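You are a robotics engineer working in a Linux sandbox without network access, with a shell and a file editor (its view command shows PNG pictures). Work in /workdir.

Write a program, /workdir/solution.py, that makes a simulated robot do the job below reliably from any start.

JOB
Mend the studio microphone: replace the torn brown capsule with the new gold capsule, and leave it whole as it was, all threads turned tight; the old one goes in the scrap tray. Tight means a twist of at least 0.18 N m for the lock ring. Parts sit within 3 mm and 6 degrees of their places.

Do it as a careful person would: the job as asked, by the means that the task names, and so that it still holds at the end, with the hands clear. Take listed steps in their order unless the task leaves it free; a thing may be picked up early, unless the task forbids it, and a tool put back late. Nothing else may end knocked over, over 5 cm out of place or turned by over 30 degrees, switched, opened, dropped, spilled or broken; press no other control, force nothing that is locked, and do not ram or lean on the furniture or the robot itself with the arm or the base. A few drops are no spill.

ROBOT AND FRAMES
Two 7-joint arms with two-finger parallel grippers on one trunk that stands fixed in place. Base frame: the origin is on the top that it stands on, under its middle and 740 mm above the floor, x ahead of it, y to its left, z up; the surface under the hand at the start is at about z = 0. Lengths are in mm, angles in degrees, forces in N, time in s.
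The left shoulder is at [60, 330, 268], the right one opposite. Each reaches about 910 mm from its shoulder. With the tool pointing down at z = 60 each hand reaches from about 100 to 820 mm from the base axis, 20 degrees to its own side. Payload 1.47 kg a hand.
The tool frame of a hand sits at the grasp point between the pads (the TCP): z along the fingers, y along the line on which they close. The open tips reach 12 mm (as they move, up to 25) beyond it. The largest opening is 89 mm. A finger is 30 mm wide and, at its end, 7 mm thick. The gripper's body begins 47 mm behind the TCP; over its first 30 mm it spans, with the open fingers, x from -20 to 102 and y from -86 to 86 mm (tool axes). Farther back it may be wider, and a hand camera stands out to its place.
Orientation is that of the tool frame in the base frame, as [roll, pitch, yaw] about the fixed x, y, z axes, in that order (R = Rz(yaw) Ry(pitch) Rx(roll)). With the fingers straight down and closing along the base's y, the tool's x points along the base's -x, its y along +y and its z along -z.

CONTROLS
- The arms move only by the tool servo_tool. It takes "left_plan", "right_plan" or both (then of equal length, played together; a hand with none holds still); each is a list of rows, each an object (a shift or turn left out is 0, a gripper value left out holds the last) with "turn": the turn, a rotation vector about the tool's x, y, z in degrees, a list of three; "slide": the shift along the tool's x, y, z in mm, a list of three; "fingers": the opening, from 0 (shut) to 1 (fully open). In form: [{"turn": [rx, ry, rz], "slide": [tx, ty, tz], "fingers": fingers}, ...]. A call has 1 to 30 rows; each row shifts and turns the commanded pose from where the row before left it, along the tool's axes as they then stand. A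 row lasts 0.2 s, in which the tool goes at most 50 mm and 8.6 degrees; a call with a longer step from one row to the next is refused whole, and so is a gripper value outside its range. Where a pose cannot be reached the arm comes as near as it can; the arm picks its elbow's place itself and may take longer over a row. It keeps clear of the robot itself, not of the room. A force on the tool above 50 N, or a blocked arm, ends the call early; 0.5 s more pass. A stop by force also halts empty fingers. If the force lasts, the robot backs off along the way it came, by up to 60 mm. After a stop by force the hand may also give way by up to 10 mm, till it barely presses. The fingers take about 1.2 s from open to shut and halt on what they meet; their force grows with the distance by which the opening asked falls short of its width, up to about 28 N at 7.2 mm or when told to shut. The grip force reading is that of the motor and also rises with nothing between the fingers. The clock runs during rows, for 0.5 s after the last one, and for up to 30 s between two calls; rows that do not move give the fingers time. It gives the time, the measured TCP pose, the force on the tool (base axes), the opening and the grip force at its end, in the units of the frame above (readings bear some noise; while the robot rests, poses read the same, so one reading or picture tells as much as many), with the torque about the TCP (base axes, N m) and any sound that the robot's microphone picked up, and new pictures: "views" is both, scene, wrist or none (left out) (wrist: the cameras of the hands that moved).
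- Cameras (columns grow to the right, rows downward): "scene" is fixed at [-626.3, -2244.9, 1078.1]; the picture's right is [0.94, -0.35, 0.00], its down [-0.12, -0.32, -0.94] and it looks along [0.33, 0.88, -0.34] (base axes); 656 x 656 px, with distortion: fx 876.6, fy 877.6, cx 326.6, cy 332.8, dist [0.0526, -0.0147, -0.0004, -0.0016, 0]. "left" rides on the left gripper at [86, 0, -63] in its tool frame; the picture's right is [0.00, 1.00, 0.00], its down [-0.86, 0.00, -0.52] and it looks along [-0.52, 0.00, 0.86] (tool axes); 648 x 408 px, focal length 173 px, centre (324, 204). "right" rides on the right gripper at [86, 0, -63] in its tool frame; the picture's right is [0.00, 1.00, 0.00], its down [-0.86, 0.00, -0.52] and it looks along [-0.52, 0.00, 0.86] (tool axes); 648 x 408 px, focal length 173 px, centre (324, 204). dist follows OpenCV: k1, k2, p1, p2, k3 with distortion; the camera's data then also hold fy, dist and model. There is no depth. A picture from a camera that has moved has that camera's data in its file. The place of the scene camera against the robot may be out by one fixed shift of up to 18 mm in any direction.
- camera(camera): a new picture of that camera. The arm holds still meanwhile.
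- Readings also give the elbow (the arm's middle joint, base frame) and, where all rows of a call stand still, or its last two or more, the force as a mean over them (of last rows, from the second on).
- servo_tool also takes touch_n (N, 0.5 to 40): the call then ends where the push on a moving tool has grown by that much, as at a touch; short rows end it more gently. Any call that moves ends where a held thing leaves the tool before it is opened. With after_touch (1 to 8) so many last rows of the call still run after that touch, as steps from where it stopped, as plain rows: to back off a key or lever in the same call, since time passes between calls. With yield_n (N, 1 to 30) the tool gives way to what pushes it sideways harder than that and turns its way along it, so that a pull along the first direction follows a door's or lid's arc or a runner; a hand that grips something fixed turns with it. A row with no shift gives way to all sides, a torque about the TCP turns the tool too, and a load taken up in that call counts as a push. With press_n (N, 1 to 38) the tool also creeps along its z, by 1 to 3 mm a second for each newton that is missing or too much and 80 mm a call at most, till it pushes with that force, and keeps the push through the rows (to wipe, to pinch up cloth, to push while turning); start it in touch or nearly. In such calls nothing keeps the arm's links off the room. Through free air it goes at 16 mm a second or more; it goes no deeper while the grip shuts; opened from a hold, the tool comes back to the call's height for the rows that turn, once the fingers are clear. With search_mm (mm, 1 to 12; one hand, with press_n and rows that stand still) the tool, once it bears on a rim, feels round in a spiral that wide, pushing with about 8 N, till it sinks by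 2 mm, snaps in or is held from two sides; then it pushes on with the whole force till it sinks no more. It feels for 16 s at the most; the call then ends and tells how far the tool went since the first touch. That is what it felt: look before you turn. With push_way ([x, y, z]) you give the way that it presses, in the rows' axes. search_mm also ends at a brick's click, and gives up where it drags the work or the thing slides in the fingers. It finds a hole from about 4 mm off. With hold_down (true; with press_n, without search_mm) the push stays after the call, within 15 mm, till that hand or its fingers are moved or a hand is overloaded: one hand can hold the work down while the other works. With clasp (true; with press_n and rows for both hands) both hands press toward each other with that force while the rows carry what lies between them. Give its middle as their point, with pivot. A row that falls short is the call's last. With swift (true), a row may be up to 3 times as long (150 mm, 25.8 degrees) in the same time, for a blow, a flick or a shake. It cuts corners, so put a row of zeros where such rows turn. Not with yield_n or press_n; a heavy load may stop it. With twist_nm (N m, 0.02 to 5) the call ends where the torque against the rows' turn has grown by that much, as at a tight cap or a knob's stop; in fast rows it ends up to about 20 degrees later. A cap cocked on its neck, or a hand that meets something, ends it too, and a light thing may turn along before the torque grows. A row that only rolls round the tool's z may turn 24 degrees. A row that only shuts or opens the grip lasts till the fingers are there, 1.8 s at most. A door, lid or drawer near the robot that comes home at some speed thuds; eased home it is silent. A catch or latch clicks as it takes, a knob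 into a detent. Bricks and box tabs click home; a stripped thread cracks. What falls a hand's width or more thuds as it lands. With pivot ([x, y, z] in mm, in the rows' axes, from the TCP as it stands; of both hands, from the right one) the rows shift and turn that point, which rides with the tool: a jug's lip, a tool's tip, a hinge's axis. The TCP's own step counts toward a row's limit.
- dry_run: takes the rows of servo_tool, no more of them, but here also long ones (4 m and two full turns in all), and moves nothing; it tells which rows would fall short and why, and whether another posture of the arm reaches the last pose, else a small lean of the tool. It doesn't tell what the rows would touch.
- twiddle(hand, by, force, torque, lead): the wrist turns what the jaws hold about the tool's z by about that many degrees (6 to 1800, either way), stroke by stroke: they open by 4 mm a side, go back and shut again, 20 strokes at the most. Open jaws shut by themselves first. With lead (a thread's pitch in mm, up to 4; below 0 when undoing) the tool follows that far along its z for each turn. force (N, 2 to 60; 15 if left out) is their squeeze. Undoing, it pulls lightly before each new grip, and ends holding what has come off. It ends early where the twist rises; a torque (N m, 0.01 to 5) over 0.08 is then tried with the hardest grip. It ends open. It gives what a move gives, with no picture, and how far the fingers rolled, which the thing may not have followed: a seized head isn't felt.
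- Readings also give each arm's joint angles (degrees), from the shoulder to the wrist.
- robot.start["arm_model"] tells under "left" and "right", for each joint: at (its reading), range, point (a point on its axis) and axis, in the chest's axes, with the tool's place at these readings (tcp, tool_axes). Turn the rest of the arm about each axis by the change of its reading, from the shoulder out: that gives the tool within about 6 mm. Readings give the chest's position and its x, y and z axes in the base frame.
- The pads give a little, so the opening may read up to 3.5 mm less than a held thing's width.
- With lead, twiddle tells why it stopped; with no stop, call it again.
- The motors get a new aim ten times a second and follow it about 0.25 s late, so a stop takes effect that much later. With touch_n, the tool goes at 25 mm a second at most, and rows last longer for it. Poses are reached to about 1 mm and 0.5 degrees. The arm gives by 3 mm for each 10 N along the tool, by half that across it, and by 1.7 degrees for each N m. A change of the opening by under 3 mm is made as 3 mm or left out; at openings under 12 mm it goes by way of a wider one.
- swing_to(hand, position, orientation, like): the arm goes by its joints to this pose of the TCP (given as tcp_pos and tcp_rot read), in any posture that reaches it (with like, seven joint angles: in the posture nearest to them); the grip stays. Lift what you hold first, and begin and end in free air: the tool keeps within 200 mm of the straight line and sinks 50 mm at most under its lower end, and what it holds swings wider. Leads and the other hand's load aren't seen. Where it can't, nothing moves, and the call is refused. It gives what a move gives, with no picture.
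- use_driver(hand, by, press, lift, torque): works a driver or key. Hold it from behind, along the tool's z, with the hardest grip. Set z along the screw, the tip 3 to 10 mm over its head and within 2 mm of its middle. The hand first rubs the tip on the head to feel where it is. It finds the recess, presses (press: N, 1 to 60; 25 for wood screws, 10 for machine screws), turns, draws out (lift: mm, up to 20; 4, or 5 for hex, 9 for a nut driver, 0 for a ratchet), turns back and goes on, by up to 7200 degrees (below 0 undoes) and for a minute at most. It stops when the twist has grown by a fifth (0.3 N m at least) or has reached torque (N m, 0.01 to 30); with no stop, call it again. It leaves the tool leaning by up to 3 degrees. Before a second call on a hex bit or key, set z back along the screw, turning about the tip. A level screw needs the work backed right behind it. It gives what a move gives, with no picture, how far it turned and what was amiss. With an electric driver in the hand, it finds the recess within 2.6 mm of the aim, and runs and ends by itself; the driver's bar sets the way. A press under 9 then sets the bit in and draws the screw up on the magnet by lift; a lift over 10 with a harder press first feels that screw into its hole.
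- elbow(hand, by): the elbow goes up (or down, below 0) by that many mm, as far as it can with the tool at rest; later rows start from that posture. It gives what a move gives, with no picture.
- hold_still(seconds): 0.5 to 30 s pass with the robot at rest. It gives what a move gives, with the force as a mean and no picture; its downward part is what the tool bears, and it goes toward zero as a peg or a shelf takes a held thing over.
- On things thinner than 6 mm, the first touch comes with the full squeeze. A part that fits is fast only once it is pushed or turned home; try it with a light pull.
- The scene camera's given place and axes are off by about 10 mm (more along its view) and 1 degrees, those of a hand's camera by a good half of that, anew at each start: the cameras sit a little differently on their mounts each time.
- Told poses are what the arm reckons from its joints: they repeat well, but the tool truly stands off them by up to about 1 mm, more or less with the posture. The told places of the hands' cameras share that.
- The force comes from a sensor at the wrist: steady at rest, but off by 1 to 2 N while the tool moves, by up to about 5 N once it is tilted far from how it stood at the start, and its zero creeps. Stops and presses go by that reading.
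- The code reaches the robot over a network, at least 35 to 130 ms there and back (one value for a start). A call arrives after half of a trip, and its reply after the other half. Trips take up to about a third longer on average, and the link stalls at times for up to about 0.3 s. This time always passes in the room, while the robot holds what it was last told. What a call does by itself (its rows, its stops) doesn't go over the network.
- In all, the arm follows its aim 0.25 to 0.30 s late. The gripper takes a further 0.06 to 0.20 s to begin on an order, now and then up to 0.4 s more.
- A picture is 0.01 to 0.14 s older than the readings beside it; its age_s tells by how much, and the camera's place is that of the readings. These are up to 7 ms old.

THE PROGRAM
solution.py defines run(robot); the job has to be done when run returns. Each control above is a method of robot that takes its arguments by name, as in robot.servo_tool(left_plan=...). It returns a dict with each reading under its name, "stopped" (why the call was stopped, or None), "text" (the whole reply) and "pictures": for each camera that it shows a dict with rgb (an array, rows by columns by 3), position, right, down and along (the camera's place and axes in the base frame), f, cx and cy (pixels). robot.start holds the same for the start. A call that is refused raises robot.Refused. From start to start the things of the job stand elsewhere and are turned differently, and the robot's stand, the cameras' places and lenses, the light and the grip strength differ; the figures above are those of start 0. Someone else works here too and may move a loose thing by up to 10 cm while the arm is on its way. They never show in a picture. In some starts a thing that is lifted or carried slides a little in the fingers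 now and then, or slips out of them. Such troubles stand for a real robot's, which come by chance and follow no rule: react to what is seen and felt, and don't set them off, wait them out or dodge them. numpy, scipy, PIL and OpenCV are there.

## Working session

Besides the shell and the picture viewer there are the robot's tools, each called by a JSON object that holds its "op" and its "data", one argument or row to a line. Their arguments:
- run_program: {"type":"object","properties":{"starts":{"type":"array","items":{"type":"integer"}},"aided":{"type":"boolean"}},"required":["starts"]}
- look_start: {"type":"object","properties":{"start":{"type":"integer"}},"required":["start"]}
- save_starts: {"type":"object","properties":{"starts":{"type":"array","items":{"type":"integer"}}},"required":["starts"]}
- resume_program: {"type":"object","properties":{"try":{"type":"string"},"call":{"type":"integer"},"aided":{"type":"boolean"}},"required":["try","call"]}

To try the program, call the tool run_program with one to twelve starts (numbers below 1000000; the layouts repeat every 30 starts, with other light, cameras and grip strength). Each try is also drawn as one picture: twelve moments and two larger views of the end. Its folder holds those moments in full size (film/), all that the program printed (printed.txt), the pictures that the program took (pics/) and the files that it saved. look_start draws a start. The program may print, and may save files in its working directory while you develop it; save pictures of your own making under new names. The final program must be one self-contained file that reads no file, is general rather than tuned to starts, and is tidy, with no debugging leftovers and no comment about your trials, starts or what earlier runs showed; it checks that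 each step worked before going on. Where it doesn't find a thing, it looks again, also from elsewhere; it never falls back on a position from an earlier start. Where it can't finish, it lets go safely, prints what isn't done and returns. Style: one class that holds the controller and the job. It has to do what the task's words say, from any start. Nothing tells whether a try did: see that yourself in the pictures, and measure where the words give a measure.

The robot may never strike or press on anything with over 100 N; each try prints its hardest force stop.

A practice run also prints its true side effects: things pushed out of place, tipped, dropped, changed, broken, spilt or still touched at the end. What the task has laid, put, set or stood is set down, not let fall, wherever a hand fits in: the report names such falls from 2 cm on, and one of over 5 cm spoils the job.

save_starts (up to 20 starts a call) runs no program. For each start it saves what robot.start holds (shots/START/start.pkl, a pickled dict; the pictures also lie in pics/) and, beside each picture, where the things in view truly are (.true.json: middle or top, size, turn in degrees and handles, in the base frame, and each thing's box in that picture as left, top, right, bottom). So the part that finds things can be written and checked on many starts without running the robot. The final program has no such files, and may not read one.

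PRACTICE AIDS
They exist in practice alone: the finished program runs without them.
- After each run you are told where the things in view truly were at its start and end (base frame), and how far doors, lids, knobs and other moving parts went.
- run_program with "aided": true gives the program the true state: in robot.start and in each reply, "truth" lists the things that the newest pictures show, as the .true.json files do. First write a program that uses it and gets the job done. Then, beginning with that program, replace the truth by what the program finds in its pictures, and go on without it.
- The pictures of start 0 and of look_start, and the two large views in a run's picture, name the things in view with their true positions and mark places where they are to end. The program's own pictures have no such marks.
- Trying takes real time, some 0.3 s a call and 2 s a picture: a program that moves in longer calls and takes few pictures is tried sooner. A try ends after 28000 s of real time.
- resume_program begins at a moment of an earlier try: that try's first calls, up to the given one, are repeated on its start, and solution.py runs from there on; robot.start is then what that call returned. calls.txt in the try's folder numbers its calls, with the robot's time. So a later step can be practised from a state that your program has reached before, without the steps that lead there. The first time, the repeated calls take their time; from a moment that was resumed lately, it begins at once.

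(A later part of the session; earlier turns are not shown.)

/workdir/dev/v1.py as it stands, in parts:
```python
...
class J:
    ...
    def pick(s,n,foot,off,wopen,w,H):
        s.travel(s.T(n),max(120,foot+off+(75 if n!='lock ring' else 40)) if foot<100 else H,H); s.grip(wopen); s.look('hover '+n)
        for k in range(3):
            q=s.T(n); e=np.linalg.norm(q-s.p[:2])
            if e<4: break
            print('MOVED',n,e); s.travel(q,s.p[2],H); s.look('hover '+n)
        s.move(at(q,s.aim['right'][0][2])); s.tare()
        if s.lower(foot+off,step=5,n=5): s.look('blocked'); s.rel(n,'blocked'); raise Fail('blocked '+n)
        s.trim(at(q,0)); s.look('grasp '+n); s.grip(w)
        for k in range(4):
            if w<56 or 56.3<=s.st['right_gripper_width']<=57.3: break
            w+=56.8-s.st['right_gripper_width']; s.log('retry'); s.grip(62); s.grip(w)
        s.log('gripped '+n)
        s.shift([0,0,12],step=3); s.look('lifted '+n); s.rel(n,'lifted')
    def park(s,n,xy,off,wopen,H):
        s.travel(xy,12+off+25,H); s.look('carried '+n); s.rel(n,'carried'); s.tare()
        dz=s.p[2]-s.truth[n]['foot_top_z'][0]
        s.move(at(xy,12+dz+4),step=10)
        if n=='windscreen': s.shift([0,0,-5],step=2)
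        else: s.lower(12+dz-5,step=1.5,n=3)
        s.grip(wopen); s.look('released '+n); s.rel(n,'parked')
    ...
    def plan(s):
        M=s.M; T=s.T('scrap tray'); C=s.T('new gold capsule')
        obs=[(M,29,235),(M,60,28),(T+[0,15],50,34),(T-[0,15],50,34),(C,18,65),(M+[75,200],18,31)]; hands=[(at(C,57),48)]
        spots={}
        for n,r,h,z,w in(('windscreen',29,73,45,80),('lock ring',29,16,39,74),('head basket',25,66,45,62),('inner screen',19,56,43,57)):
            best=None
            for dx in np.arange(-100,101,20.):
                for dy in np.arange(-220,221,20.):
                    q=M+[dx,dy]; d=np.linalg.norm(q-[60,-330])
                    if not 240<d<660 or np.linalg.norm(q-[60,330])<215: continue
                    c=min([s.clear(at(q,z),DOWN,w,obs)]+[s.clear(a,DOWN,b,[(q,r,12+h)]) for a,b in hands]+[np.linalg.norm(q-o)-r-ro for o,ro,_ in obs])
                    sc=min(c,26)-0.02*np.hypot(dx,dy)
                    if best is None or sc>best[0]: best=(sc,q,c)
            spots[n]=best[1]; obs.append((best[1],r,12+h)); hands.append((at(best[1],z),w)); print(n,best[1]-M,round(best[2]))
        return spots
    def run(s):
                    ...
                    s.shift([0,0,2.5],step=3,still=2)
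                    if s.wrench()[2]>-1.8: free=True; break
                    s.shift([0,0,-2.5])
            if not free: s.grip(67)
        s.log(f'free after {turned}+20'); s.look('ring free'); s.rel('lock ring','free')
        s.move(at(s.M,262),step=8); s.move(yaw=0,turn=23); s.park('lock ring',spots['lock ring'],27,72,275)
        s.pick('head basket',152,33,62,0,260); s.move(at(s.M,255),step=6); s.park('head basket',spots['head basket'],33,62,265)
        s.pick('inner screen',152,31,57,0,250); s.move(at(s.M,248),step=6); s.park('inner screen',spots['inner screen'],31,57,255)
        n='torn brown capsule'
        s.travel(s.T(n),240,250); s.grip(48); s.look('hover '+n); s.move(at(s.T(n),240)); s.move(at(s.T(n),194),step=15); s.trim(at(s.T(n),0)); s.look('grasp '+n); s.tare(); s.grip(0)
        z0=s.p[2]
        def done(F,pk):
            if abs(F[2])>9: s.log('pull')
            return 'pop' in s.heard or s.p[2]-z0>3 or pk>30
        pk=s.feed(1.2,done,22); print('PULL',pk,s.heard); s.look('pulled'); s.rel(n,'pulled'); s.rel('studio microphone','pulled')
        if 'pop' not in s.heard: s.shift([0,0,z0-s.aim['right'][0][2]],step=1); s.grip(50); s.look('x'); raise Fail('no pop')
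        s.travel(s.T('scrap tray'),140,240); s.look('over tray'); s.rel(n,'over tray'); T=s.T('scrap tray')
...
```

```bash
cd /workdir; for s in 2 3 4 5 6 7 10 13 15; do echo == $s; grep -E "^ (lifted|carried|over|off|tightened|pulled|over tray|free|down|seated|parked|standing):" runs/021_start$s/log.txt | sed -E 's/ at \[[^]]*\]//; s/torn brown capsule/old/; s/new gold capsule/new/; s/head basket/hb/; s/inner screen/is/; s/lock ring/lr/; s/windscreen/ws/; s/ rel//; s/  +/ /g' | grep -v studio | awk '{printf "%s;", $0} END {print ""}' ; done
```

```text
== 2
 lifted: ws y -90 t 1 [ 0. -0.3 3.4]; off: ws y -90 t 1 [0. 0.1 1.7]; tightened: ws y -90 t 1 [ 0. 0. -0.7]; carried: ws y -90 t 1 [-0.3 -0.6 -0.8]; parked: ws y -90 t 0 [ 0.1 -0.2 -0.1]; free: lr y 0 t 0 [ 0.7 -0.3 -18.5]; carried: lr y -180 t 0 [ 0.5 -0.9 -19.1]; parked: lr y 180 t 0 [ 0.6 0.3 -18.8]; lifted: hb y -90 t 0 [-0.3 0.3 0.6]; carried: hb y -90 t 0 [-0.2 -0.3 0.3]; parked: hb y -90 t 0 [ 0.3 -0.2 0.2]; lifted: is y -90 t 0 [-0.2 0.1 -2.5]; carried: is y -90 t 0 [-1. -0.1 -2.7]; parked: is y -90 t 0 [-0.1 -0.2 -2.1]; pulled: old y -90 t 4 [ 0.1 -1. -14.5]; over tray: old y -90 t 7 [ 2. -1.6 -14.1]; lifted: new y -90 t 0 [ 0.5 0. -13.7]; over: new y -90 t 4 [ -0.6 0.7 -12.5]; down: new y -90 t 4 [ 0.1 0.1 -13. ]; standing: new y -92 t 0 [ 0.1 0.1 -50.8]; seated: new y -92 t 0 [ 0.1 -0.3 -57.9]; lifted: is y -90 t 0 [-0.6 -0.3 -2.5]; over: is y -85 t 0 [-0.2 -0.4 -1.9]; seated: is y -85 t 0 [ 0. 0. -0.3]; lifted: hb y -90 t 0 [-0.1 0.3 -0.2]; over: hb y -90 t 0 [-0.2 -0.1 0.4]; seated: hb y -90 t 0 [-0.3 0.2 0.2]; lifted: lr y 180 t 0 [ -0.8 0.1 -18.4]; over: lr y 177 t 0 [ -0.1 0.2 -17.2]; seated: lr y 176 t 0 [ -0.2 0.3 -17.1]; lifted: ws y -90 t 0 [-0.1 -0.1 3.3]; over: ws y -90 t 0 [-0.2 0.1 3.1]; seated: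 ws y -89 t 0 [ 0.1 0. -40. ];
== 3
 lifted: ws y -90 t 0 [-0.1 -0.3 2.1]; off: ws y -90 t 0 [-0.1 -0.4 -1.2]; tightened: ws y -90 t 0 [-0.2 0.5 -3. ]; carried: ws y -90 t 0 [ 0. -0.5 -2.1]; parked: ws y -90 t 0 [-0.4 -0.1 -1.7]; free: lr y 1 t 0 [ -0.3 0.1 -18.2]; carried: lr y -179 t 0 [ -0.2 0.3 -18.5]; parked: lr y -179 t 0 [ -1. 0.4 -18.5]; lifted: hb y -90 t 0 [ 0.4 -0.1 0.8]; carried: hb y -90 t 0 [-0.5 -0.6 -0.9]; parked: hb y -90 t 0 [-0.6 -0.1 0.4]; lifted: is y -90 t 0 [ 0. -0.3 -3.6]; carried: is y -90 t 0 [-0.3 -0.3 -3.3]; parked: is y -90 t 0 [-0.2 0.3 -3.3]; pulled: old y -90 t 4 [ -0.6 -0.1 -13.9]; over tray: old y -90 t 4 [ -0.9 0.1 -13.8]; lifted: new y -90 t 1 [ 0. 0. -13.8]; over: new y -90 t 1 [ 0.1 -0.4 -13. ]; down: new y -90 t 1 [ -0.3 -0.2 -13.5]; standing: new y -89 t 0 [ -0.1 -0.3 -51.1]; seated: new y -89 t 0 [ 0.1 -0.3 -59. ]; lifted: is y -90 t 0 [ 0.8 0.5 -3.3]; over: is y -90 t 0 [ 0.3 -0.3 -2.8]; seated: is y -90 t 0 [ 0.1 -0.1 -3. ]; lifted: hb y -90 t 0 [0.1 0.2 0.9]; over: hb y -90 t 0 [-0.1 0.4 0.7]; seated: hb y -90 t 0 [ 0.3 -0.2 0.4]; lifted: lr y -179 t 0 [ -0.3 0.7 -18.3]; over: lr y -179 t 0 [ 0. -0.2 -19.1]; seated: lr y -179 t 0 [ 0.3 -0.5 -18.1]; lifted: ws y -90 t 0 [-0.5 0.3 2.5]; over: ws y -90 t 0 [-0.4 0. 2.8]; seated: ws y -91 t 0 [ -0.4 -0.2 -39.8];
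== 4
 lifted: ws y -90 t 0 [-0.1 -0.2 3.4]; off: ws y -90 t 0 [ 0.3 -0.5 0.5]; tightened: ws y -90 t 0 [ 0.2 0.4 -0.2]; carried: ws y -90 t 0 [ 0.3 0.5 -0.1]; parked: ws y -90 t 0 [0. 0.2 0.5]; free: lr y 1 t 0 [ 0. 0.1 -18.4]; carried: lr y -179 t 0 [ 0.1 0.4 -19.3]; parked: lr y -179 t 0 [ -0.4 0.5 -18.6]; lifted: hb y -90 t 0 [ 0.1 0.1 -1.2]; carried: hb y -90 t 0 [ 0.6 -0.7 -1.7]; parked: hb y -90 t 0 [ 0.1 0. -0.9]; lifted: is y -90 t 0 [-0.1 -0.1 -3.2]; carried: is y -90 t 0 [-1. -0.3 -3.2]; parked: is y -90 t 0 [ 0. -0.2 -2.8]; pulled: old y -90 t 4 [ -1. 0.1 -13.3]; over tray: old y -90 t 4 [ -0.2 0. -13.9]; lifted: new y -90 t 0 [ 0.3 0. -13. ]; over: new y -90 t 0 [ -0.1 0.1 -13. ]; down: new y -90 t 0 [ 0.6 -0.1 -13.3]; standing: new y -90 t 0 [ -0.5 -0.3 -50.7]; seated: new y -90 t 0 [ -0.2 -1.1 -58.6]; lifted: is y -90 t 0 [ 0.3 -0.1 -2.9]; over: is y -90 t 0 [ 0.4 0.3 -1.9]; seated: is y -90 t 0 [ 1. 0.1 -0.8]; lifted: hb y -90 t 0 [ 0. 0.1 -0.4]; over: hb y -90 t 0 [ 0.1 0.5 -0.3]; seated: hb y -90 t 0 [0.2 0. 0. ]; lifted: lr y -179 t 0 [ -0.4 -0.2 -18.2]; over: lr y -179 t 0 [ -0.1 -0.4 -18.7]; seated: lr y -179 t 0 [ -0.3 0.2 -18.6]; lifted: ws y -90 t 0 [-1.2 0.8 2.8]; over: ws y -90 t 0 [-1.3 -0.2 3.8]; seated: ws y -92 t 0 [ -1.8 0. -39.4];
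== 5
 lifted: ws y -90 t 0 [ 0.1 -0.1 2.6]; off: ws y -90 t 1 [0.3 0. 0.3]; tightened: ws y -90 t 1 [ 0.3 0. -2.6]; carried: ws y -90 t 1 [ 0.3 -0.1 -2.9]; parked: ws y -90 t 0 [ 0.2 -0.5 -2.4]; free: lr y 0 t 0 [ -0.2 -0.4 -18.6]; carried: lr y -180 t 0 [ -0.7 -0.3 -19.5]; parked: lr y -180 t 0 [ -0.3 0.4 -18.9]; lifted: hb y -90 t 0 [ 0. 0. -9.7]; carried: hb y -90 t 0 [ -0.8 0.3 -10.3]; parked: hb y -90 t 0 [-0.5 0.3 -9.7]; lifted: is y -90 t 0 [-0.3 -0.3 -2.2]; carried: is y -90 t 0 [-1.2 -0.7 -3.4]; parked: is y -90 t 0 [-0.7 -0.4 -2.7]; pulled: old y -91 t 2 [ -0.8 0.1 -13.8]; over tray: old y -91 t 2 [ -0.9 -0.7 -14.6]; lifted: new y -91 t 0 [ 0. 0.3 -12.6]; over: new y -91 t 0 [ -0.3 0. -12.7]; down: new y -91 t 0 [ 0. 0.2 -12.7]; standing: new y -91 t 0 [ 0. 0.2 -50.7]; seated: new y -90 t 0 [ -0.4 0. -58.1]; lifted: is y -90 t 0 [-0.1 0.2 -2.3]; over: is y -90 t 0 [ 0.1 0.7 -2.1]; seated: is y -90 t 0 [-0.1 -0.2 -2.2]; lifted: hb y -92 t 0 [ 0.4 -0.2 1.1]; over: hb y -92 t 0 [0.6 0.6 0.5]; seated: hb y -92 t 0 [ 0.1 -0.5 0.6]; lifted: lr y -180 t 0 [ -0.9 -0.6 -18.3]; over: lr y -180 t 0 [ -1.2 -0.3 -18.5]; seated: lr y -180 t 0 [ -0.8 0.4 -17.9]; lifted: ws y -90 t 0 [-0.2 -0.3 3.2]; over: ws y -90 t 0 [-0.3 0. 2.7]; seated: ws y -94 t 0 [ 0. 0.4 -41. ];
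== 6
 lifted: ws y -90 t 0 [0.2 0.5 3.2]; off: ws y -90 t 0 [-0.1 0. 2.6]; tightened: ws y -90 t 0 [-0.1 -0.1 0.8]; carried: ws y -90 t 0 [-0.1 -0.1 0.9]; parked: ws y -90 t 0 [-0.2 0.2 2.7]; free: lr y 1 t 0 [ 0. -0.6 -18.3]; carried: lr y -179 t 0 [ -0.6 0.1 -18.5]; parked: lr y -179 t 0 [ 0.2 0.1 -18.5]; lifted: hb y -90 t 0 [-0.2 -0.4 0.3]; carried: hb y -90 t 0 [-0.1 -0.3 0.1]; parked: hb y -90 t 0 [ 0.2 -0.5 0.1]; lifted: is y -90 t 0 [ 0.1 0.6 -2.6]; carried: is y -90 t 0 [-0.5 -0.3 -3.2]; parked: is y -90 t 0 [-1.4 -0.2 -2.6]; pulled: old y -89 t 5 [ -0.3 -0.9 -14.3]; over tray: old y -89 t 5 [ -0.3 -0.5 -14.6]; lifted: new y -91 t 0 [ -0.4 -0.1 -13.8]; over: new y -91 t 0 [ -0.5 -0.2 -13.8]; down: new y -91 t 0 [ -0.3 -0.1 -13.3]; standing: new y -91 t 0 [ -0.6 -0.7 -51.2]; seated: new y -90 t 0 [ -0.3 -0.1 -58.7]; lifted: is y -90 t 0 [ 0. 0.6 -3. ]; over: is y -90 t 0 [ 0.7 0.3 -3.6]; seated: is y -90 t 0 [ 1. -0.2 -3.1]; lifted: hb y -90 t 1 [ 0.3 -0.1 -0.3]; over: hb y -90 t 1 [-0.3 0.5 -0.4]; seated: hb y -90 t 0 [ 0. 0.6 -0.3]; lifted: lr y -179 t 0 [ 0.5 0.4 -18.4]; over: lr y -179 t 0 [ -0.3 0.1 -17.7]; seated: lr y -179 t 0 [ 0. 0.2 -18. ]; lifted: ws y -90 t 0 [-0.2 0.6 3.9]; over: ws y -90 t 0 [-0.5 -0.1 3.5]; seated: ws y -87 t 0 [-2.5 0.5 3.1];
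== 7
 lifted: ws y -89 t 1 [ 0.2 -0.3 3. ]; off: ws y -90 t 1 [-0.2 -0.5 -0.6]; tightened: ws y -90 t 1 [-0.2 -0.6 -2.4]; carried: ws y -90 t 1 [-0.9 -0.5 -2.1]; parked: ws y -90 t 0 [ 0. 0.2 -0.7]; free: lr y 1 t 0 [ 0.3 0.2 -18. ]; carried: lr y -179 t 0 [ 0.3 -0.6 -18.2]; parked: lr y -179 t 0 [ 0.8 0.2 -18.2]; lifted: hb y -90 t 0 [0.5 0. 0. ]; carried: hb y -90 t 0 [ 0.2 0. -1.4]; parked: hb y -90 t 0 [ 0.1 -0.4 -0.4]; lifted: is y -90 t 0 [ 0.9 -0.2 -3.2]; carried: is y -90 t 0 [ 0.4 -0.4 -2.7]; parked: is y -90 t 0 [ 0.4 -0.7 -2.7]; pulled: old y -89 t 4 [ -0.4 -0.4 -14.7]; over tray: old y -89 t 4 [ -1.2 -1.1 -14.4]; lifted: new y -90 t 0 [ 0.5 -0.3 -13.8]; over: new y -90 t 0 [ 0. 0. -13.9]; down: new y -90 t 0 [ -0.2 -0.2 -13.8]; standing: new y -90 t 0 [ -0.2 -0.5 -51.3]; seated: new y -90 t 0 [ 0. 0.4 -58.6]; lifted: is y -90 t 1 [-0.2 -0.6 -2.5]; over: is y -90 t 0 [ 0.3 -0.6 -2.6]; seated: is y -90 t 0 [-0.1 -0.1 -2.2]; lifted: hb y -90 t 0 [-0.3 -0.4 0.3]; over: hb y -90 t 0 [0.1 0.1 0.6]; seated: hb y -90 t 0 [-0.6 -0.7 0.4]; lifted: lr y -179 t 0 [ 0.2 0.2 -18.6]; over: lr y -179 t 0 [ 0.1 -0.7 -18.9]; seated: lr y -179 t 0 [ 0.2 -0.2 -18.7]; lifted: ws y -90 t 0 [-0.5 0.3 3.1]; over: ws y -90 t 0 [-0.3 0. 3.3]; seated: ws y -90 t 0 [ -1. -0.4 -38.8];
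== 10
 lifted: ws y -90 t 0 [-0.5 -0.3 2.4]; off: ws y -88 t 2 [ 1.2 -0.1 -2.4]; tightened: ws y -88 t 2 [ 1.2 -0.1 -4.3]; carried: ws y -88 t 2 [ 1. -1.1 -3.7]; parked: ws y -88 t 0 [ 0.6 -0.2 -4.9]; free: lr y 0 t 0 [ -0.1 -0.8 -19.4]; carried: lr y -180 t 0 [ -0.9 -0.8 -19. ]; parked: lr y -180 t 0 [ -0.3 -0.1 -18.8]; lifted: hb y -90 t 0 [0.1 0.2 0.3]; carried: hb y -90 t 0 [-0.3 -0.5 0.4]; parked: hb y -90 t 0 [0.3 0.2 0.8]; lifted: is y -90 t 0 [-0.3 0. -2.8]; carried: is y -90 t 0 [-0.4 -0.8 -2.1]; parked: is y -90 t 0 [ 0. -0.2 -2.4]; pulled: old y -89 t 4 [ -0.1 0. -14.9]; over tray: old y -89 t 4 [ -1. -0.6 -14.8]; lifted: new y -90 t 0 [ 0.1 0. -14.1]; over: new y -90 t 0 [ -0.6 0.2 -14.3]; down: new y -90 t 0 [ -0.1 -0.3 -14.1]; standing: new y -92 t 0 [ 0.1 0.1 -51.1]; seated: new y -92 t 0 [ -0.2 -0.1 -58.6]; lifted: is y -90 t 0 [-0.4 0.1 -3. ]; over: is y -90 t 0 [-0.4 -0.7 -2.5]; seated: is y -90 t 0 [ 0.2 -0.8 -2.8]; lifted: hb y -90 t 0 [0.4 0. 0.4]; over: hb y -90 t 0 [ 0.4 -0.5 0.3]; seated: hb y -90 t 0 [-0.1 -0.5 0. ]; lifted: lr y -180 t 0 [ -0.2 -0.4 -17.3]; over: lr y -180 t 0 [ -0.6 -0.2 -17.8]; seated: lr y -180 t 0 [ 0.1 -0.7 -18.1]; lifted: ws y -88 t 0 [-0.1 -0.3 2.6]; over: ws y -88 t 0 [ 0.2 -0.2 2.7]; seated: ws y -90 t 0 [ -0.2 -0.4 -39.2];
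== 13
 lifted: ws y -90 t 0 [ 0.1 -0.1 3.2]; off: ws y -90 t 0 [ 0.3 -0.1 3.3]; tightened: ws y -90 t 0 [-0.1 0. 1.3]; carried: ws y -90 t 0 [ 1. -0.3 1.7]; parked: ws y -90 t 0 [0.8 0.1 2.7]; free: lr y 1 t 0 [ 0. 0. -17.8]; carried: lr y -179 t 0 [ -0.6 0.1 -18.3]; parked: lr y -179 t 0 [ -0.1 0.3 -18.2]; lifted: hb y -90 t 0 [ 0.3 -0.1 1.1]; carried: hb y -90 t 0 [-0.3 -0.1 0.2]; parked: hb y -90 t 0 [-0.2 0.4 0.7]; lifted: is y -90 t 0 [ 0. 0. -2.4]; carried: is y -90 t 0 [ 0.5 0.1 -2.5]; parked: is y -90 t 0 [ 0.1 -0.1 -2.6]; pulled: old y -91 t 4 [ 0. -0.7 -13.9]; over tray: old y -91 t 4 [ 0.1 -0.1 -13.9]; lifted: new y -90 t 0 [ -0.5 0.1 -13.1]; over: new y -90 t 0 [ -0.6 -0.6 -12.9]; down: new y -90 t 0 [ -0.8 -0.1 -13. ]; standing: new y -90 t 0 [ -1.2 -0.2 -50.9]; seated: new y -90 t 0 [ 0.3 -0.4 -59.2]; lifted: is y -90 t 0 [ 0.2 -0.1 -3.2]; over: is y -90 t 0 [ 0.2 0.1 -2.8]; seated: is y -90 t 0 [-0.1 -0.3 -3.2]; lifted: hb y -90 t 0 [0.1 0. 0.4]; over: hb y -90 t 0 [ 0.3 0. -0.4]; seated: hb y -90 t 0 [0.2 0. 0. ]; lifted: lr y -179 t 0 [ -0.2 -0.3 -19.1]; over: lr y -179 t 0 [ -0.6 0. -18.7]; seated: lr y -179 t 0 [ 0.5 0.3 -18.6]; lifted: ws y -90 t 0 [-0.1 0.3 2.7]; over: ws y -91 t 0 [-0.7 -0.1 2.6]; seated: ws y -100 t 0 [-0.3 0.3 2.4];
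== 15
 lifted: ws y -90 t 1 [ 0. -0.2 3.1]; off: ws y -90 t 0 [-0.1 0. 1.3]; tightened: ws y -90 t 0 [-0.1 0. -0.5]; carried: ws y -90 t 0 [-0.2 0.6 0.5]; parked: ws y -90 t 0 [-0.2 0.9 0.8]; free: lr y 1 t 0 [ 0.5 0.7 -18.2]; carried: lr y -179 t 0 [ -0.9 0.4 -18.4]; parked: lr y -179 t 0 [ -0.2 0.3 -18.5]; lifted: hb y -90 t 0 [-0.1 0.5 0.2]; carried: hb y -90 t 0 [ 0.6 -0.1 0.1]; parked: hb y -90 t 0 [ 0.5 -0.3 0.4]; lifted: is y -90 t 0 [-0.4 0.7 -2.6]; carried: is y -90 t 0 [-0.7 0.2 -2.5]; parked: is y -90 t 0 [ 0. 0.6 -2.1]; pulled: old y -91 t 6 [ -1.2 -0.7 -14.1]; over tray: old y -91 t 6 [ -0.5 -0.2 -14.1]; lifted: new y -90 t 0 [ -0.3 -0.4 -13.6]; over: new y -90 t 0 [ 0.2 -0.2 -13.1]; down: new y -90 t 0 [ -0.7 0.1 -13.7]; standing: new y -90 t 0 [ 0.7 -0.3 -50.9]; seated: new y -89 t 0 [ 0.2 -0.1 -59.2]; lifted: is y -90 t 0 [ 0. 0.9 -3. ]; over: is y -90 t 0 [ 0.2 0.3 -2.7]; seated: is y -90 t 0 [-0.2 -0.1 -3.1]; lifted: hb y -90 t 0 [0.4 0.5 0.3]; over: hb y -90 t 0 [0.2 0.4 0.1]; seated: hb y -90 t 0 [ 0.1 0.6 -0.3]; lifted: lr y -179 t 0 [ 0.2 0.3 -18.1]; over: lr y -179 t 0 [ 0.4 -0.3 -18.2]; seated: lr y -179 t 0 [ 0.7 0.2 -18. ]; lifted: ws y -90 t 0 [0.1 0.8 3. ]; over: ws y -90 t 0 [-0.4 -0.1 2.7]; seated: ws y -89 t 0 [ 0.1 0.2 -38.8];
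```

```bash
cd /workdir; for s in 021_start9 021_start24 020_start1 020_start2 020_start15; do echo == $s; head -24 runs/$s/log.txt | cut -c1-200; done; ls runs/021_start9 runs/021_start24
```

```text
== 021_start9
windscreen [-100.  -80.] 27
lock ring [-100.   80.] 27
head basket [100.  80.] 27
inner screen [ -20. -180.] 26
34 gripped windscreen: p [305.6  80.  195.2] F [ 0.2 -0.1  0.1] M [2 3 0] w 57.3 g 1.2
 lifted: windscreen at [305  80 210] y -90 t 0 rel [-0.7 -0.6  2.3]
 off: windscreen at [305  80 262] y -90 t 1 rel [-0.3 -0.1 -0.4]
   STOP stopped in row 1 (right hand): the held thing left the tool; the commanded pose is now the measured one
 tightened: windscreen at [312  80 249] y -90 t 11 rel [  6.7  -0.3 -13.4]
   STOP stopped in row 3 (right hand): the held thing left the tool; the commanded pose is now the measured one
 carried: windscreen at [305  62 241] y -90 t 28 rel [100.2  62.3 170.9]
   STOP stopped in row 7 (right hand): the force on the tool passed its limit at 57 N (the readings are from after the stop); the commanded pose is now the measured one
   | stops so far: 1, the hardest at 57 N
   | stops so far: 1, the hardest at 57 N
   | stops so far: 1, the hardest at 57 N
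 parked: windscreen at [305  62 241] y -90 t 28 rel [100.4  56.3 206. ]
   | stops so far: 1, the hardest at 57 N
   | stops so far: 1, the hardest at 57 N
   | stops so far: 1, the hardest at 57 N
   | stops so far: 1, the hardest at 57 N
MOVED mic [315.  80.]
   | stops so far: 1, the hardest at 57 N
   STOP stopped in row 3 (right hand): the force on the tool passed its limit at 64 N (the readings are from after the stop); the commanded pose is now the measured one
   | stops so far: 2, the hardest at 64 N
== 021_start24
windscreen [-100.  -80.] 27
lock ring [100.  80.] 25
head basket [ -40. -200.] 29
inner screen [-40. 120.] 21
30 retry: p [305.3 129.8 195.5] F [-0.2  0.1  0.5] M [-2 -4  0] w 57.6 g 0.8
32 retry: p [305.4 129.8 195.6] F [-0.2  0.2  0.6] M [-3 -3  0] w 55.7 g 3.0
34 retry: p [305.4 129.8 195.6] F [-0.1  0.2  0.3] M [-4 -2  0] w 57.9 g 0.7
36 gripped windscreen: p [305.4 129.8 195.6] F [-0.2  0.2  0.5] M [-2 -4  0] w 56.3 g 1.1
 lifted: windscreen at [305 130 209] y -90 t 1 rel [0.6 0.1 1.9]
 off: windscreen at [306 130 260] y -89 t 2 rel [ 1.6 -0.1 -2.2]
   STOP stopped in row 1 (right hand): the held thing left the tool; the commanded pose is now the measured one
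 tightened: windscreen at [313 131 260] y -73 t 1 rel [ 8.6  0.9 -1.7]
   STOP stopped in row 1 (right hand): the held thing left the tool; the commanded pose is now the measured one
 carried: windscreen at [214  51  68] y -74 t 1 rel [ 9.   0.2 -1.7]
 parked: windscreen at [213  61  55] y -75 t 1 rel [ 7.9 11.   3.8]
   STOP stopped in row 4 (right hand): the force on the tool passed its limit at 72 N (the readings are from after the stop); the commanded pose is now the measured one
   | stops so far: 1, the hardest at 72 N
   | stops so far: 1, the hardest at 72 N
   | stops so far: 1, the hardest at 72 N
   | stops so far: 1, the hardest at 72 N
   | stops so far: 1, the hardest at 72 N
   | stops so far: 1, the hardest at 72 N
   | stops so far: 1, the hardest at 72 N
67 palm: p [304.9 129.8 234.8] F [-0.8 -1.2  1.4] M [ 3 -7 -2] w 69.6 g 0.0
== 020_start1
== 020_start2
== 020_start15
runs/021_start24:
calls.txt
film
film.png
log.txt
pics
printed.txt
shots.pkl
solution.py

runs/021_start9:
calls.txt
film
film.png
log.txt
pics
printed.txt
solution.pyhead: cannot open 'runs/020_start1/log.txt' for reading: No such file or directory
head: cannot open 'runs/020_start2/log.txt' for reading: No such file or directory
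head: cannot open 'runs/020_start15/log.txt' for reading: No such file or directory
```

```bash
cd /workdir; cat > dev/data.py <<'E'
import pickle,cv2,numpy as np
def load(run):
    S=pickle.load(open(f'/workdir/runs/{run}/shots.pkl','rb'))
    for s in S:
        p=s['pic']
        p['rgb']=cv2.imdecode(p.pop('png'),cv2.IMREAD_COLOR)
        s['T']={x['name']:x for x in (s.get('truth') or []) if 'centre' in x}
    return S
RUNS=[f'021_start{i}' for i in (1,2,3,4,5,6,7,10,13,15)]
def sheet(ims,out,cols,scale=1.,labels=None):
    ims=[cv2.resize(np.ascontiguousarray(i[...,::-1]),None,fx=scale,fy=scale,interpolation=cv2.INTER_CUBIC if scale>1 else cv2.INTER_AREA) for i in ims]
    if labels:
        for i,l in zip(ims,labels): cv2.putText(i,str(l),(4,14),0,0.45,(0,255,255),1)
    h=max(i.shape[0] for i in ims);w=max(i.shape[1] for i in ims); rows=(len(ims)+cols-1)//cols
    M=np.zeros((rows*h,cols*w,3),np.uint8)
    for k,i in enumerate(ims): M[k//cols*h:k//cols*h+i.shape[0],k%cols*w:k%cols*w+i.shape[1]]=i
    cv2.imwrite('/workdir/v/'+out,M)
E
cd dev; python -c "
from data import *
S=load('021_start1')
for i,s in enumerate(S): print(i,s['tag'],s['st']['right_tcp_pos'],end=' | ')
sheet([s['pic']['rgb'] for s in S[:10] if s['cam']=='right'],'a.png',3,1,[s['tag'] for s in S[:10] if s['cam']=='right'])
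print(S[2]['truth'])
"
```

```text
0 first [388.6, -46.6, 444.0] | 1 scene [388.6, -46.6, 444.0] | 2 cal [304.8, 80.4, 340.4] | 3 cal [305.2, 80.0, 340.3] | 4 cal [305.3, 80.0, 340.4] | 5 cal [305.2, 80.2, 339.9] | 6 cal [345.2, -30.2, 289.7] | 7 cal [345.3, 169.1, 291.2] | 8 hover windscreen [305.4, 80.0, 280.0] | 9 grasp windscreen [305.0, 79.9, 195.3] | 10 lifted windscreen [304.8, 80.0, 207.4] | 11 off [304.5, 79.6, 263.2] | 12 tightened [304.5, 79.9, 262.4] | 13 carried windscreen [204.4, -0.7, 70.1] | 14 released windscreen [204.8, -0.5, 49.5] | 15 hover ring [305.0, 80.0, 260.0] | 16 grasp ring [304.8, 79.6, 182.3] | 17 ring free [304.9, 79.6, 178.8] | 18 carried lock ring [204.7, 160.2, 66.9] | 19 released lock ring [205.6, 160.0, 39.5] | 20 hover head basket [304.5, 80.1, 259.7] | 21 grasp head basket [305.4, 80.0, 184.8] | 22 lifted head basket [305.2, 79.9, 196.9] | 23 carried head basket [404.5, 160.2, 69.6] | 24 released head basket [404.9, 160.4, 45.0] | 25 hover inner screen [304.8, 80.7, 249.7] | 26 grasp inner screen [305.1, 80.3, 182.3] | 27 lifted inner screen [305.0, 80.1, 194.3] | 28 carried inner screen [285.8, -100.0, 68.0] | 29 released inner screen [285.6, -99.5, 42.2] | 30 hover torn brown capsule [305.3, 79.4, 240.2] | 31 grasp torn brown capsule [304.5, 80.0, 193.7] | 32 pulled [305.7, 80.5, 201.6] | 33 over tray [379.5, -109.0, 140.9] | 34 released torn brown capsule [388.1, -109.7, 46.0] | 35 tray [399.5, -109.8, 110.5] | 36 hover new gold capsule [325.3, 209.9, 131.7] | 37 grasp new gold capsule [324.8, 210.1, 56.1] | 38 lifted new gold capsule [325.1, 209.5, 69.2] | 39 over new gold capsule [305.0, 80.0, 220.9] | 40 entry new gold capsule [305.0, 80.2, 205.7] | 41 down new gold capsule [305.1, 80.0, 194.7] | 42 push [304.2, 80.2, 232.3] |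 43 seated new gold capsule [304.8, 80.2, 239.4] | 44 hover inner screen [284.6, -100.7, 119.6] | 45 grasp inner screen [284.8, -100.2, 42.2] | 46 lifted inner screen [284.9, -100.4, 55.0] | 47 over inner screen [304.7, 79.9, 253.1] | 48 entry inner screen [304.4, 79.5, 238.0] | 49 down inner screen [304.7, 79.8, 182.6] | 50 seated inner screen [304.7, 79.8, 182.5] | 51 hover head basket [403.4, 159.7, 119.9] | 52 grasp head basket [403.9, 159.9, 44.3] | 53 lifted head basket [404.0, 159.5, 56.3] | 54 over head basket [304.8, 80.2, 262.7] | 55 entry head basket [305.2, 80.4, 247.1] | 56 down head basket [305.7, 79.5, 184.5] | 57 seated head basket [305.6, 79.5, 184.4] | 58 hover lock ring [205.7, 159.0, 119.9] | 59 grasp lock ring [206.5, 159.5, 38.5] | 60 lifted lock ring [206.3, 159.8, 50.9] | 61 over lock ring [304.1, 79.5, 265.9] | 62 entry lock ring [306.6, 79.6, 250.0] | 63 down lock ring [306.1, 80.2, 175.2] | 64 seated lock ring [305.9, 80.0, 174.2] | 65 tight [304.1, 80.0, 173.3] | 66 hover windscreen [205.4, 0.4, 120.3] | 67 grasp windscreen [205.9, 0.1, 44.7] | 68 lifted windscreen [205.8, -0.0, 57.1] | 69 over windscreen [305.4, 80.3, 273.4] | 70 entry windscreen [305.6, 79.8, 258.2] | 71 down windscreen [305.9, 79.4, 238.8] | 72 seated windscreen [305.8, 79.6, 238.7] | 73 end [307.7, 79.7, 299.9] | [{'name': 'windscreen', 'centre': [305.0, 80.0, 199.0], 'size': [58.0, 58.0, 73.0], 'yaw': -90.0, 'tilt': 0, 'foot_top_z': [162.0, 235.0]}, {'name': 'new gold capsule', 'centre': [325.0, 210.0, 44.0], 'size': [28.0, 8.0, 43.0], 'yaw': -90.0, 'tilt': 0, 'foot_top_z': [22.0, 65.0]}, {'name': 'lock ring', 'centre': [305.0, 80.0, 151.0], 'size': [58.0, 58.0, 16.0], 'yaw': -90.0, 'tilt': 0, 'foot_top_z': [143.0, 159.0]}, {'name': 'mic scrap', 'top': [380.0, -110.0, 16.0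], 'size': [94.0, 79.0], 'yaw': -90.0}, {'name': 'studio microphone', 'centre': [305.0, 80.0, 90.0], 'size': [120.0, 120.0, 156.0], 'yaw': -90.0, 'tilt': 0, 'foot_top_z': [12.0, 168.0]}, {'name': 'microphone board', 'centre': [305.0, 80.0, 16.0], 'size': [520.0, 280.0, 31.0], 'yaw': -90.0, 'tilt': 0, 'foot_top_z': [0.0, 31.0]}, {'name': 'scrap tray', 'centre': [380.0, -110.0, 23.0], 'size': [100.0, 85.0, 22.0], 'yaw': -90.0, 'tilt': 0, 'foot_top_z': [12.0, 34.0]}, {'name': 'microphone leaflet', 'centre': [583.0, 242.0, 133.0], 'size': [420.0, 193.0, 265.0], 'yaw': -92.0, 'tilt': 0, 'foot_top_z': [0.0, 265.0]}]
```

View /workdir/v/a.png

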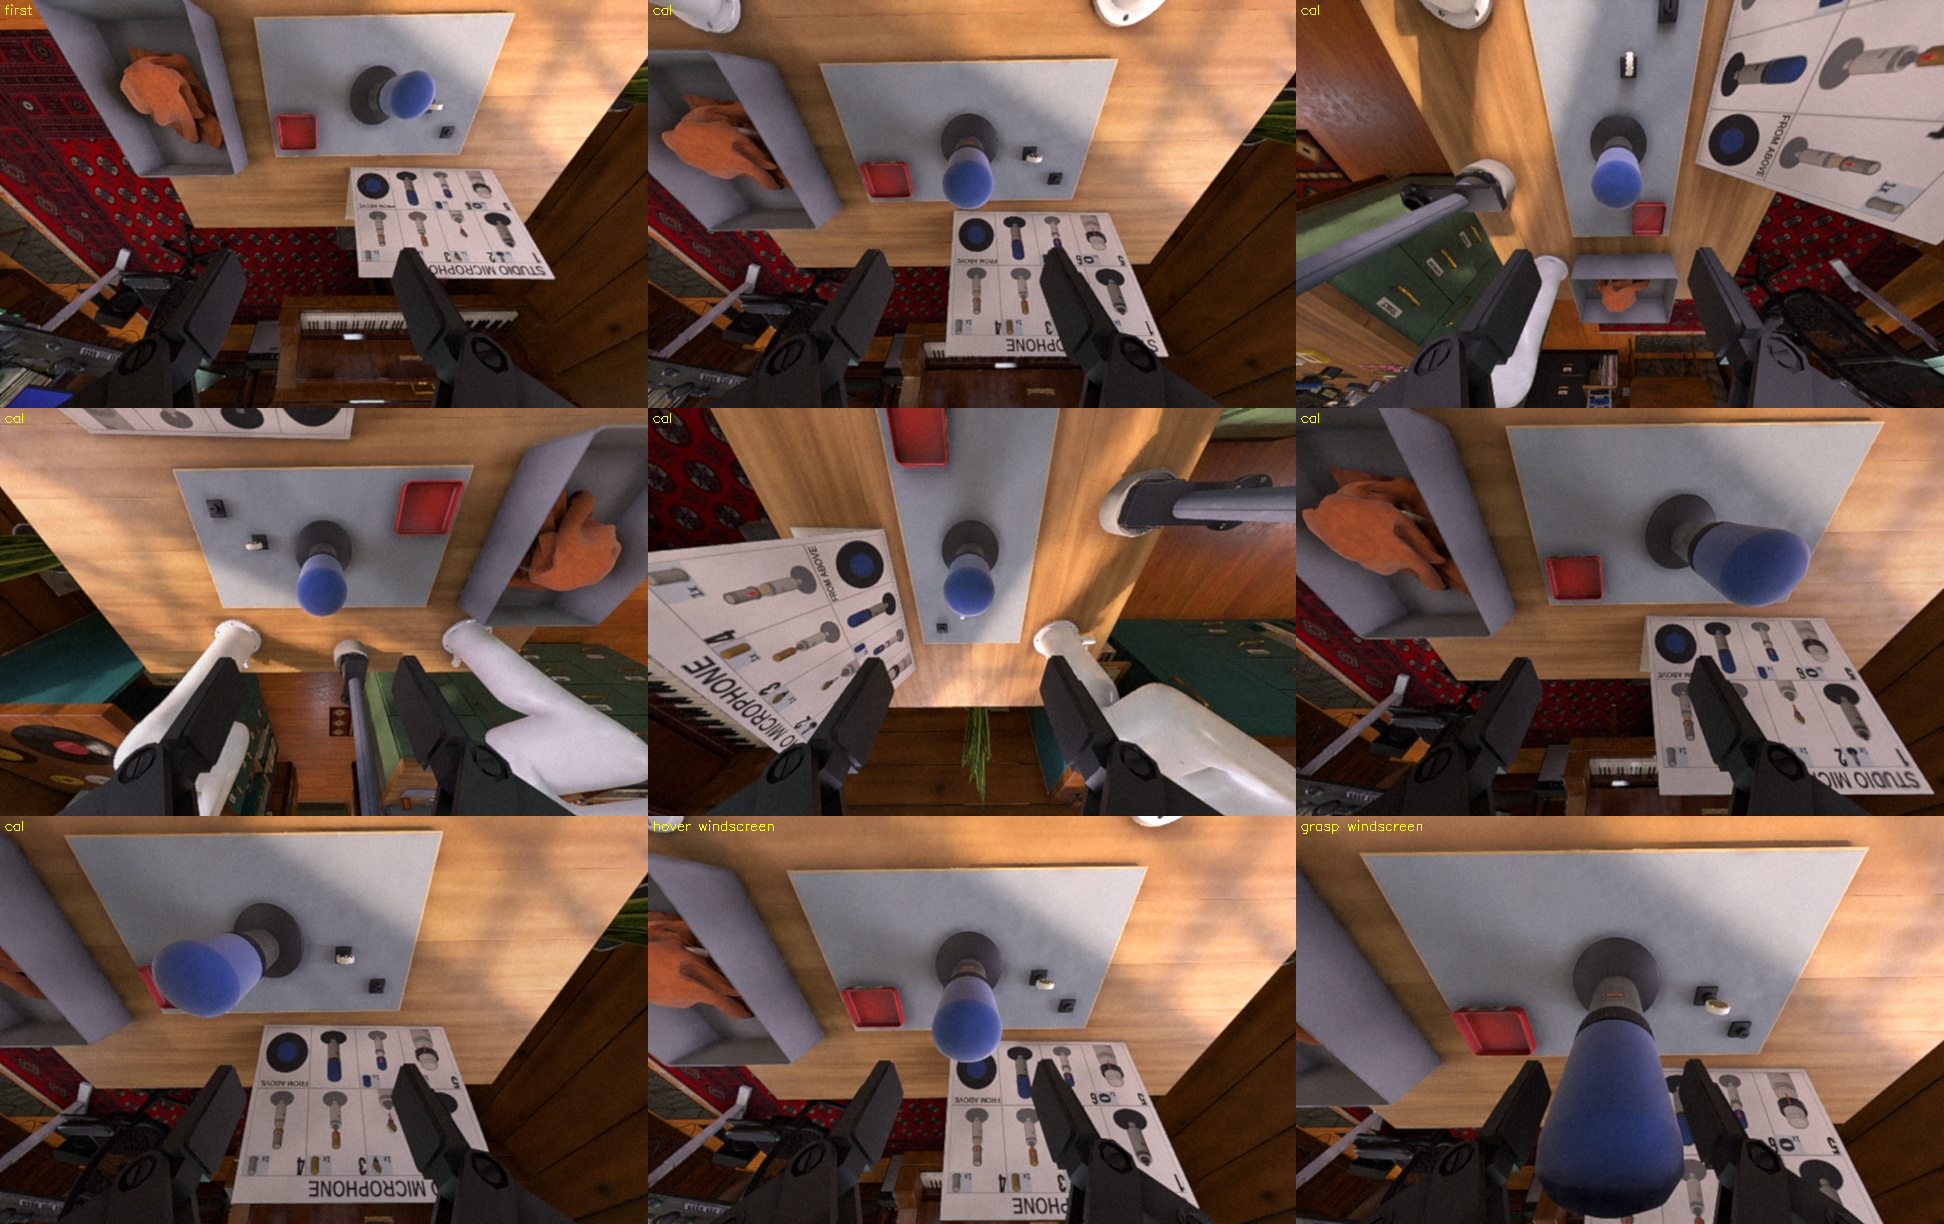

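```bash
cd /workdir/dev; python -c "
from data import *
S=load('021_start1')
I=[10,11,13,15,16,17,18,19,20,21,22,23,25,26,27,28,30,31,32,33]
sheet([S[i]['pic']['rgb'][20:408,150:500] for i in I],'a.png',5,1.1,[S[i]['tag'] for i in I])
I=[35,36,37,38,39,40,42,43,44,45,47,48,51,54,58,59,61,65,66,69]
sheet([S[i]['pic']['rgb'][20:408,150:500] for i in I],'b.png',5,1.1,[S[i]['tag'] for i in I])
"
```

```text
(no output)
```

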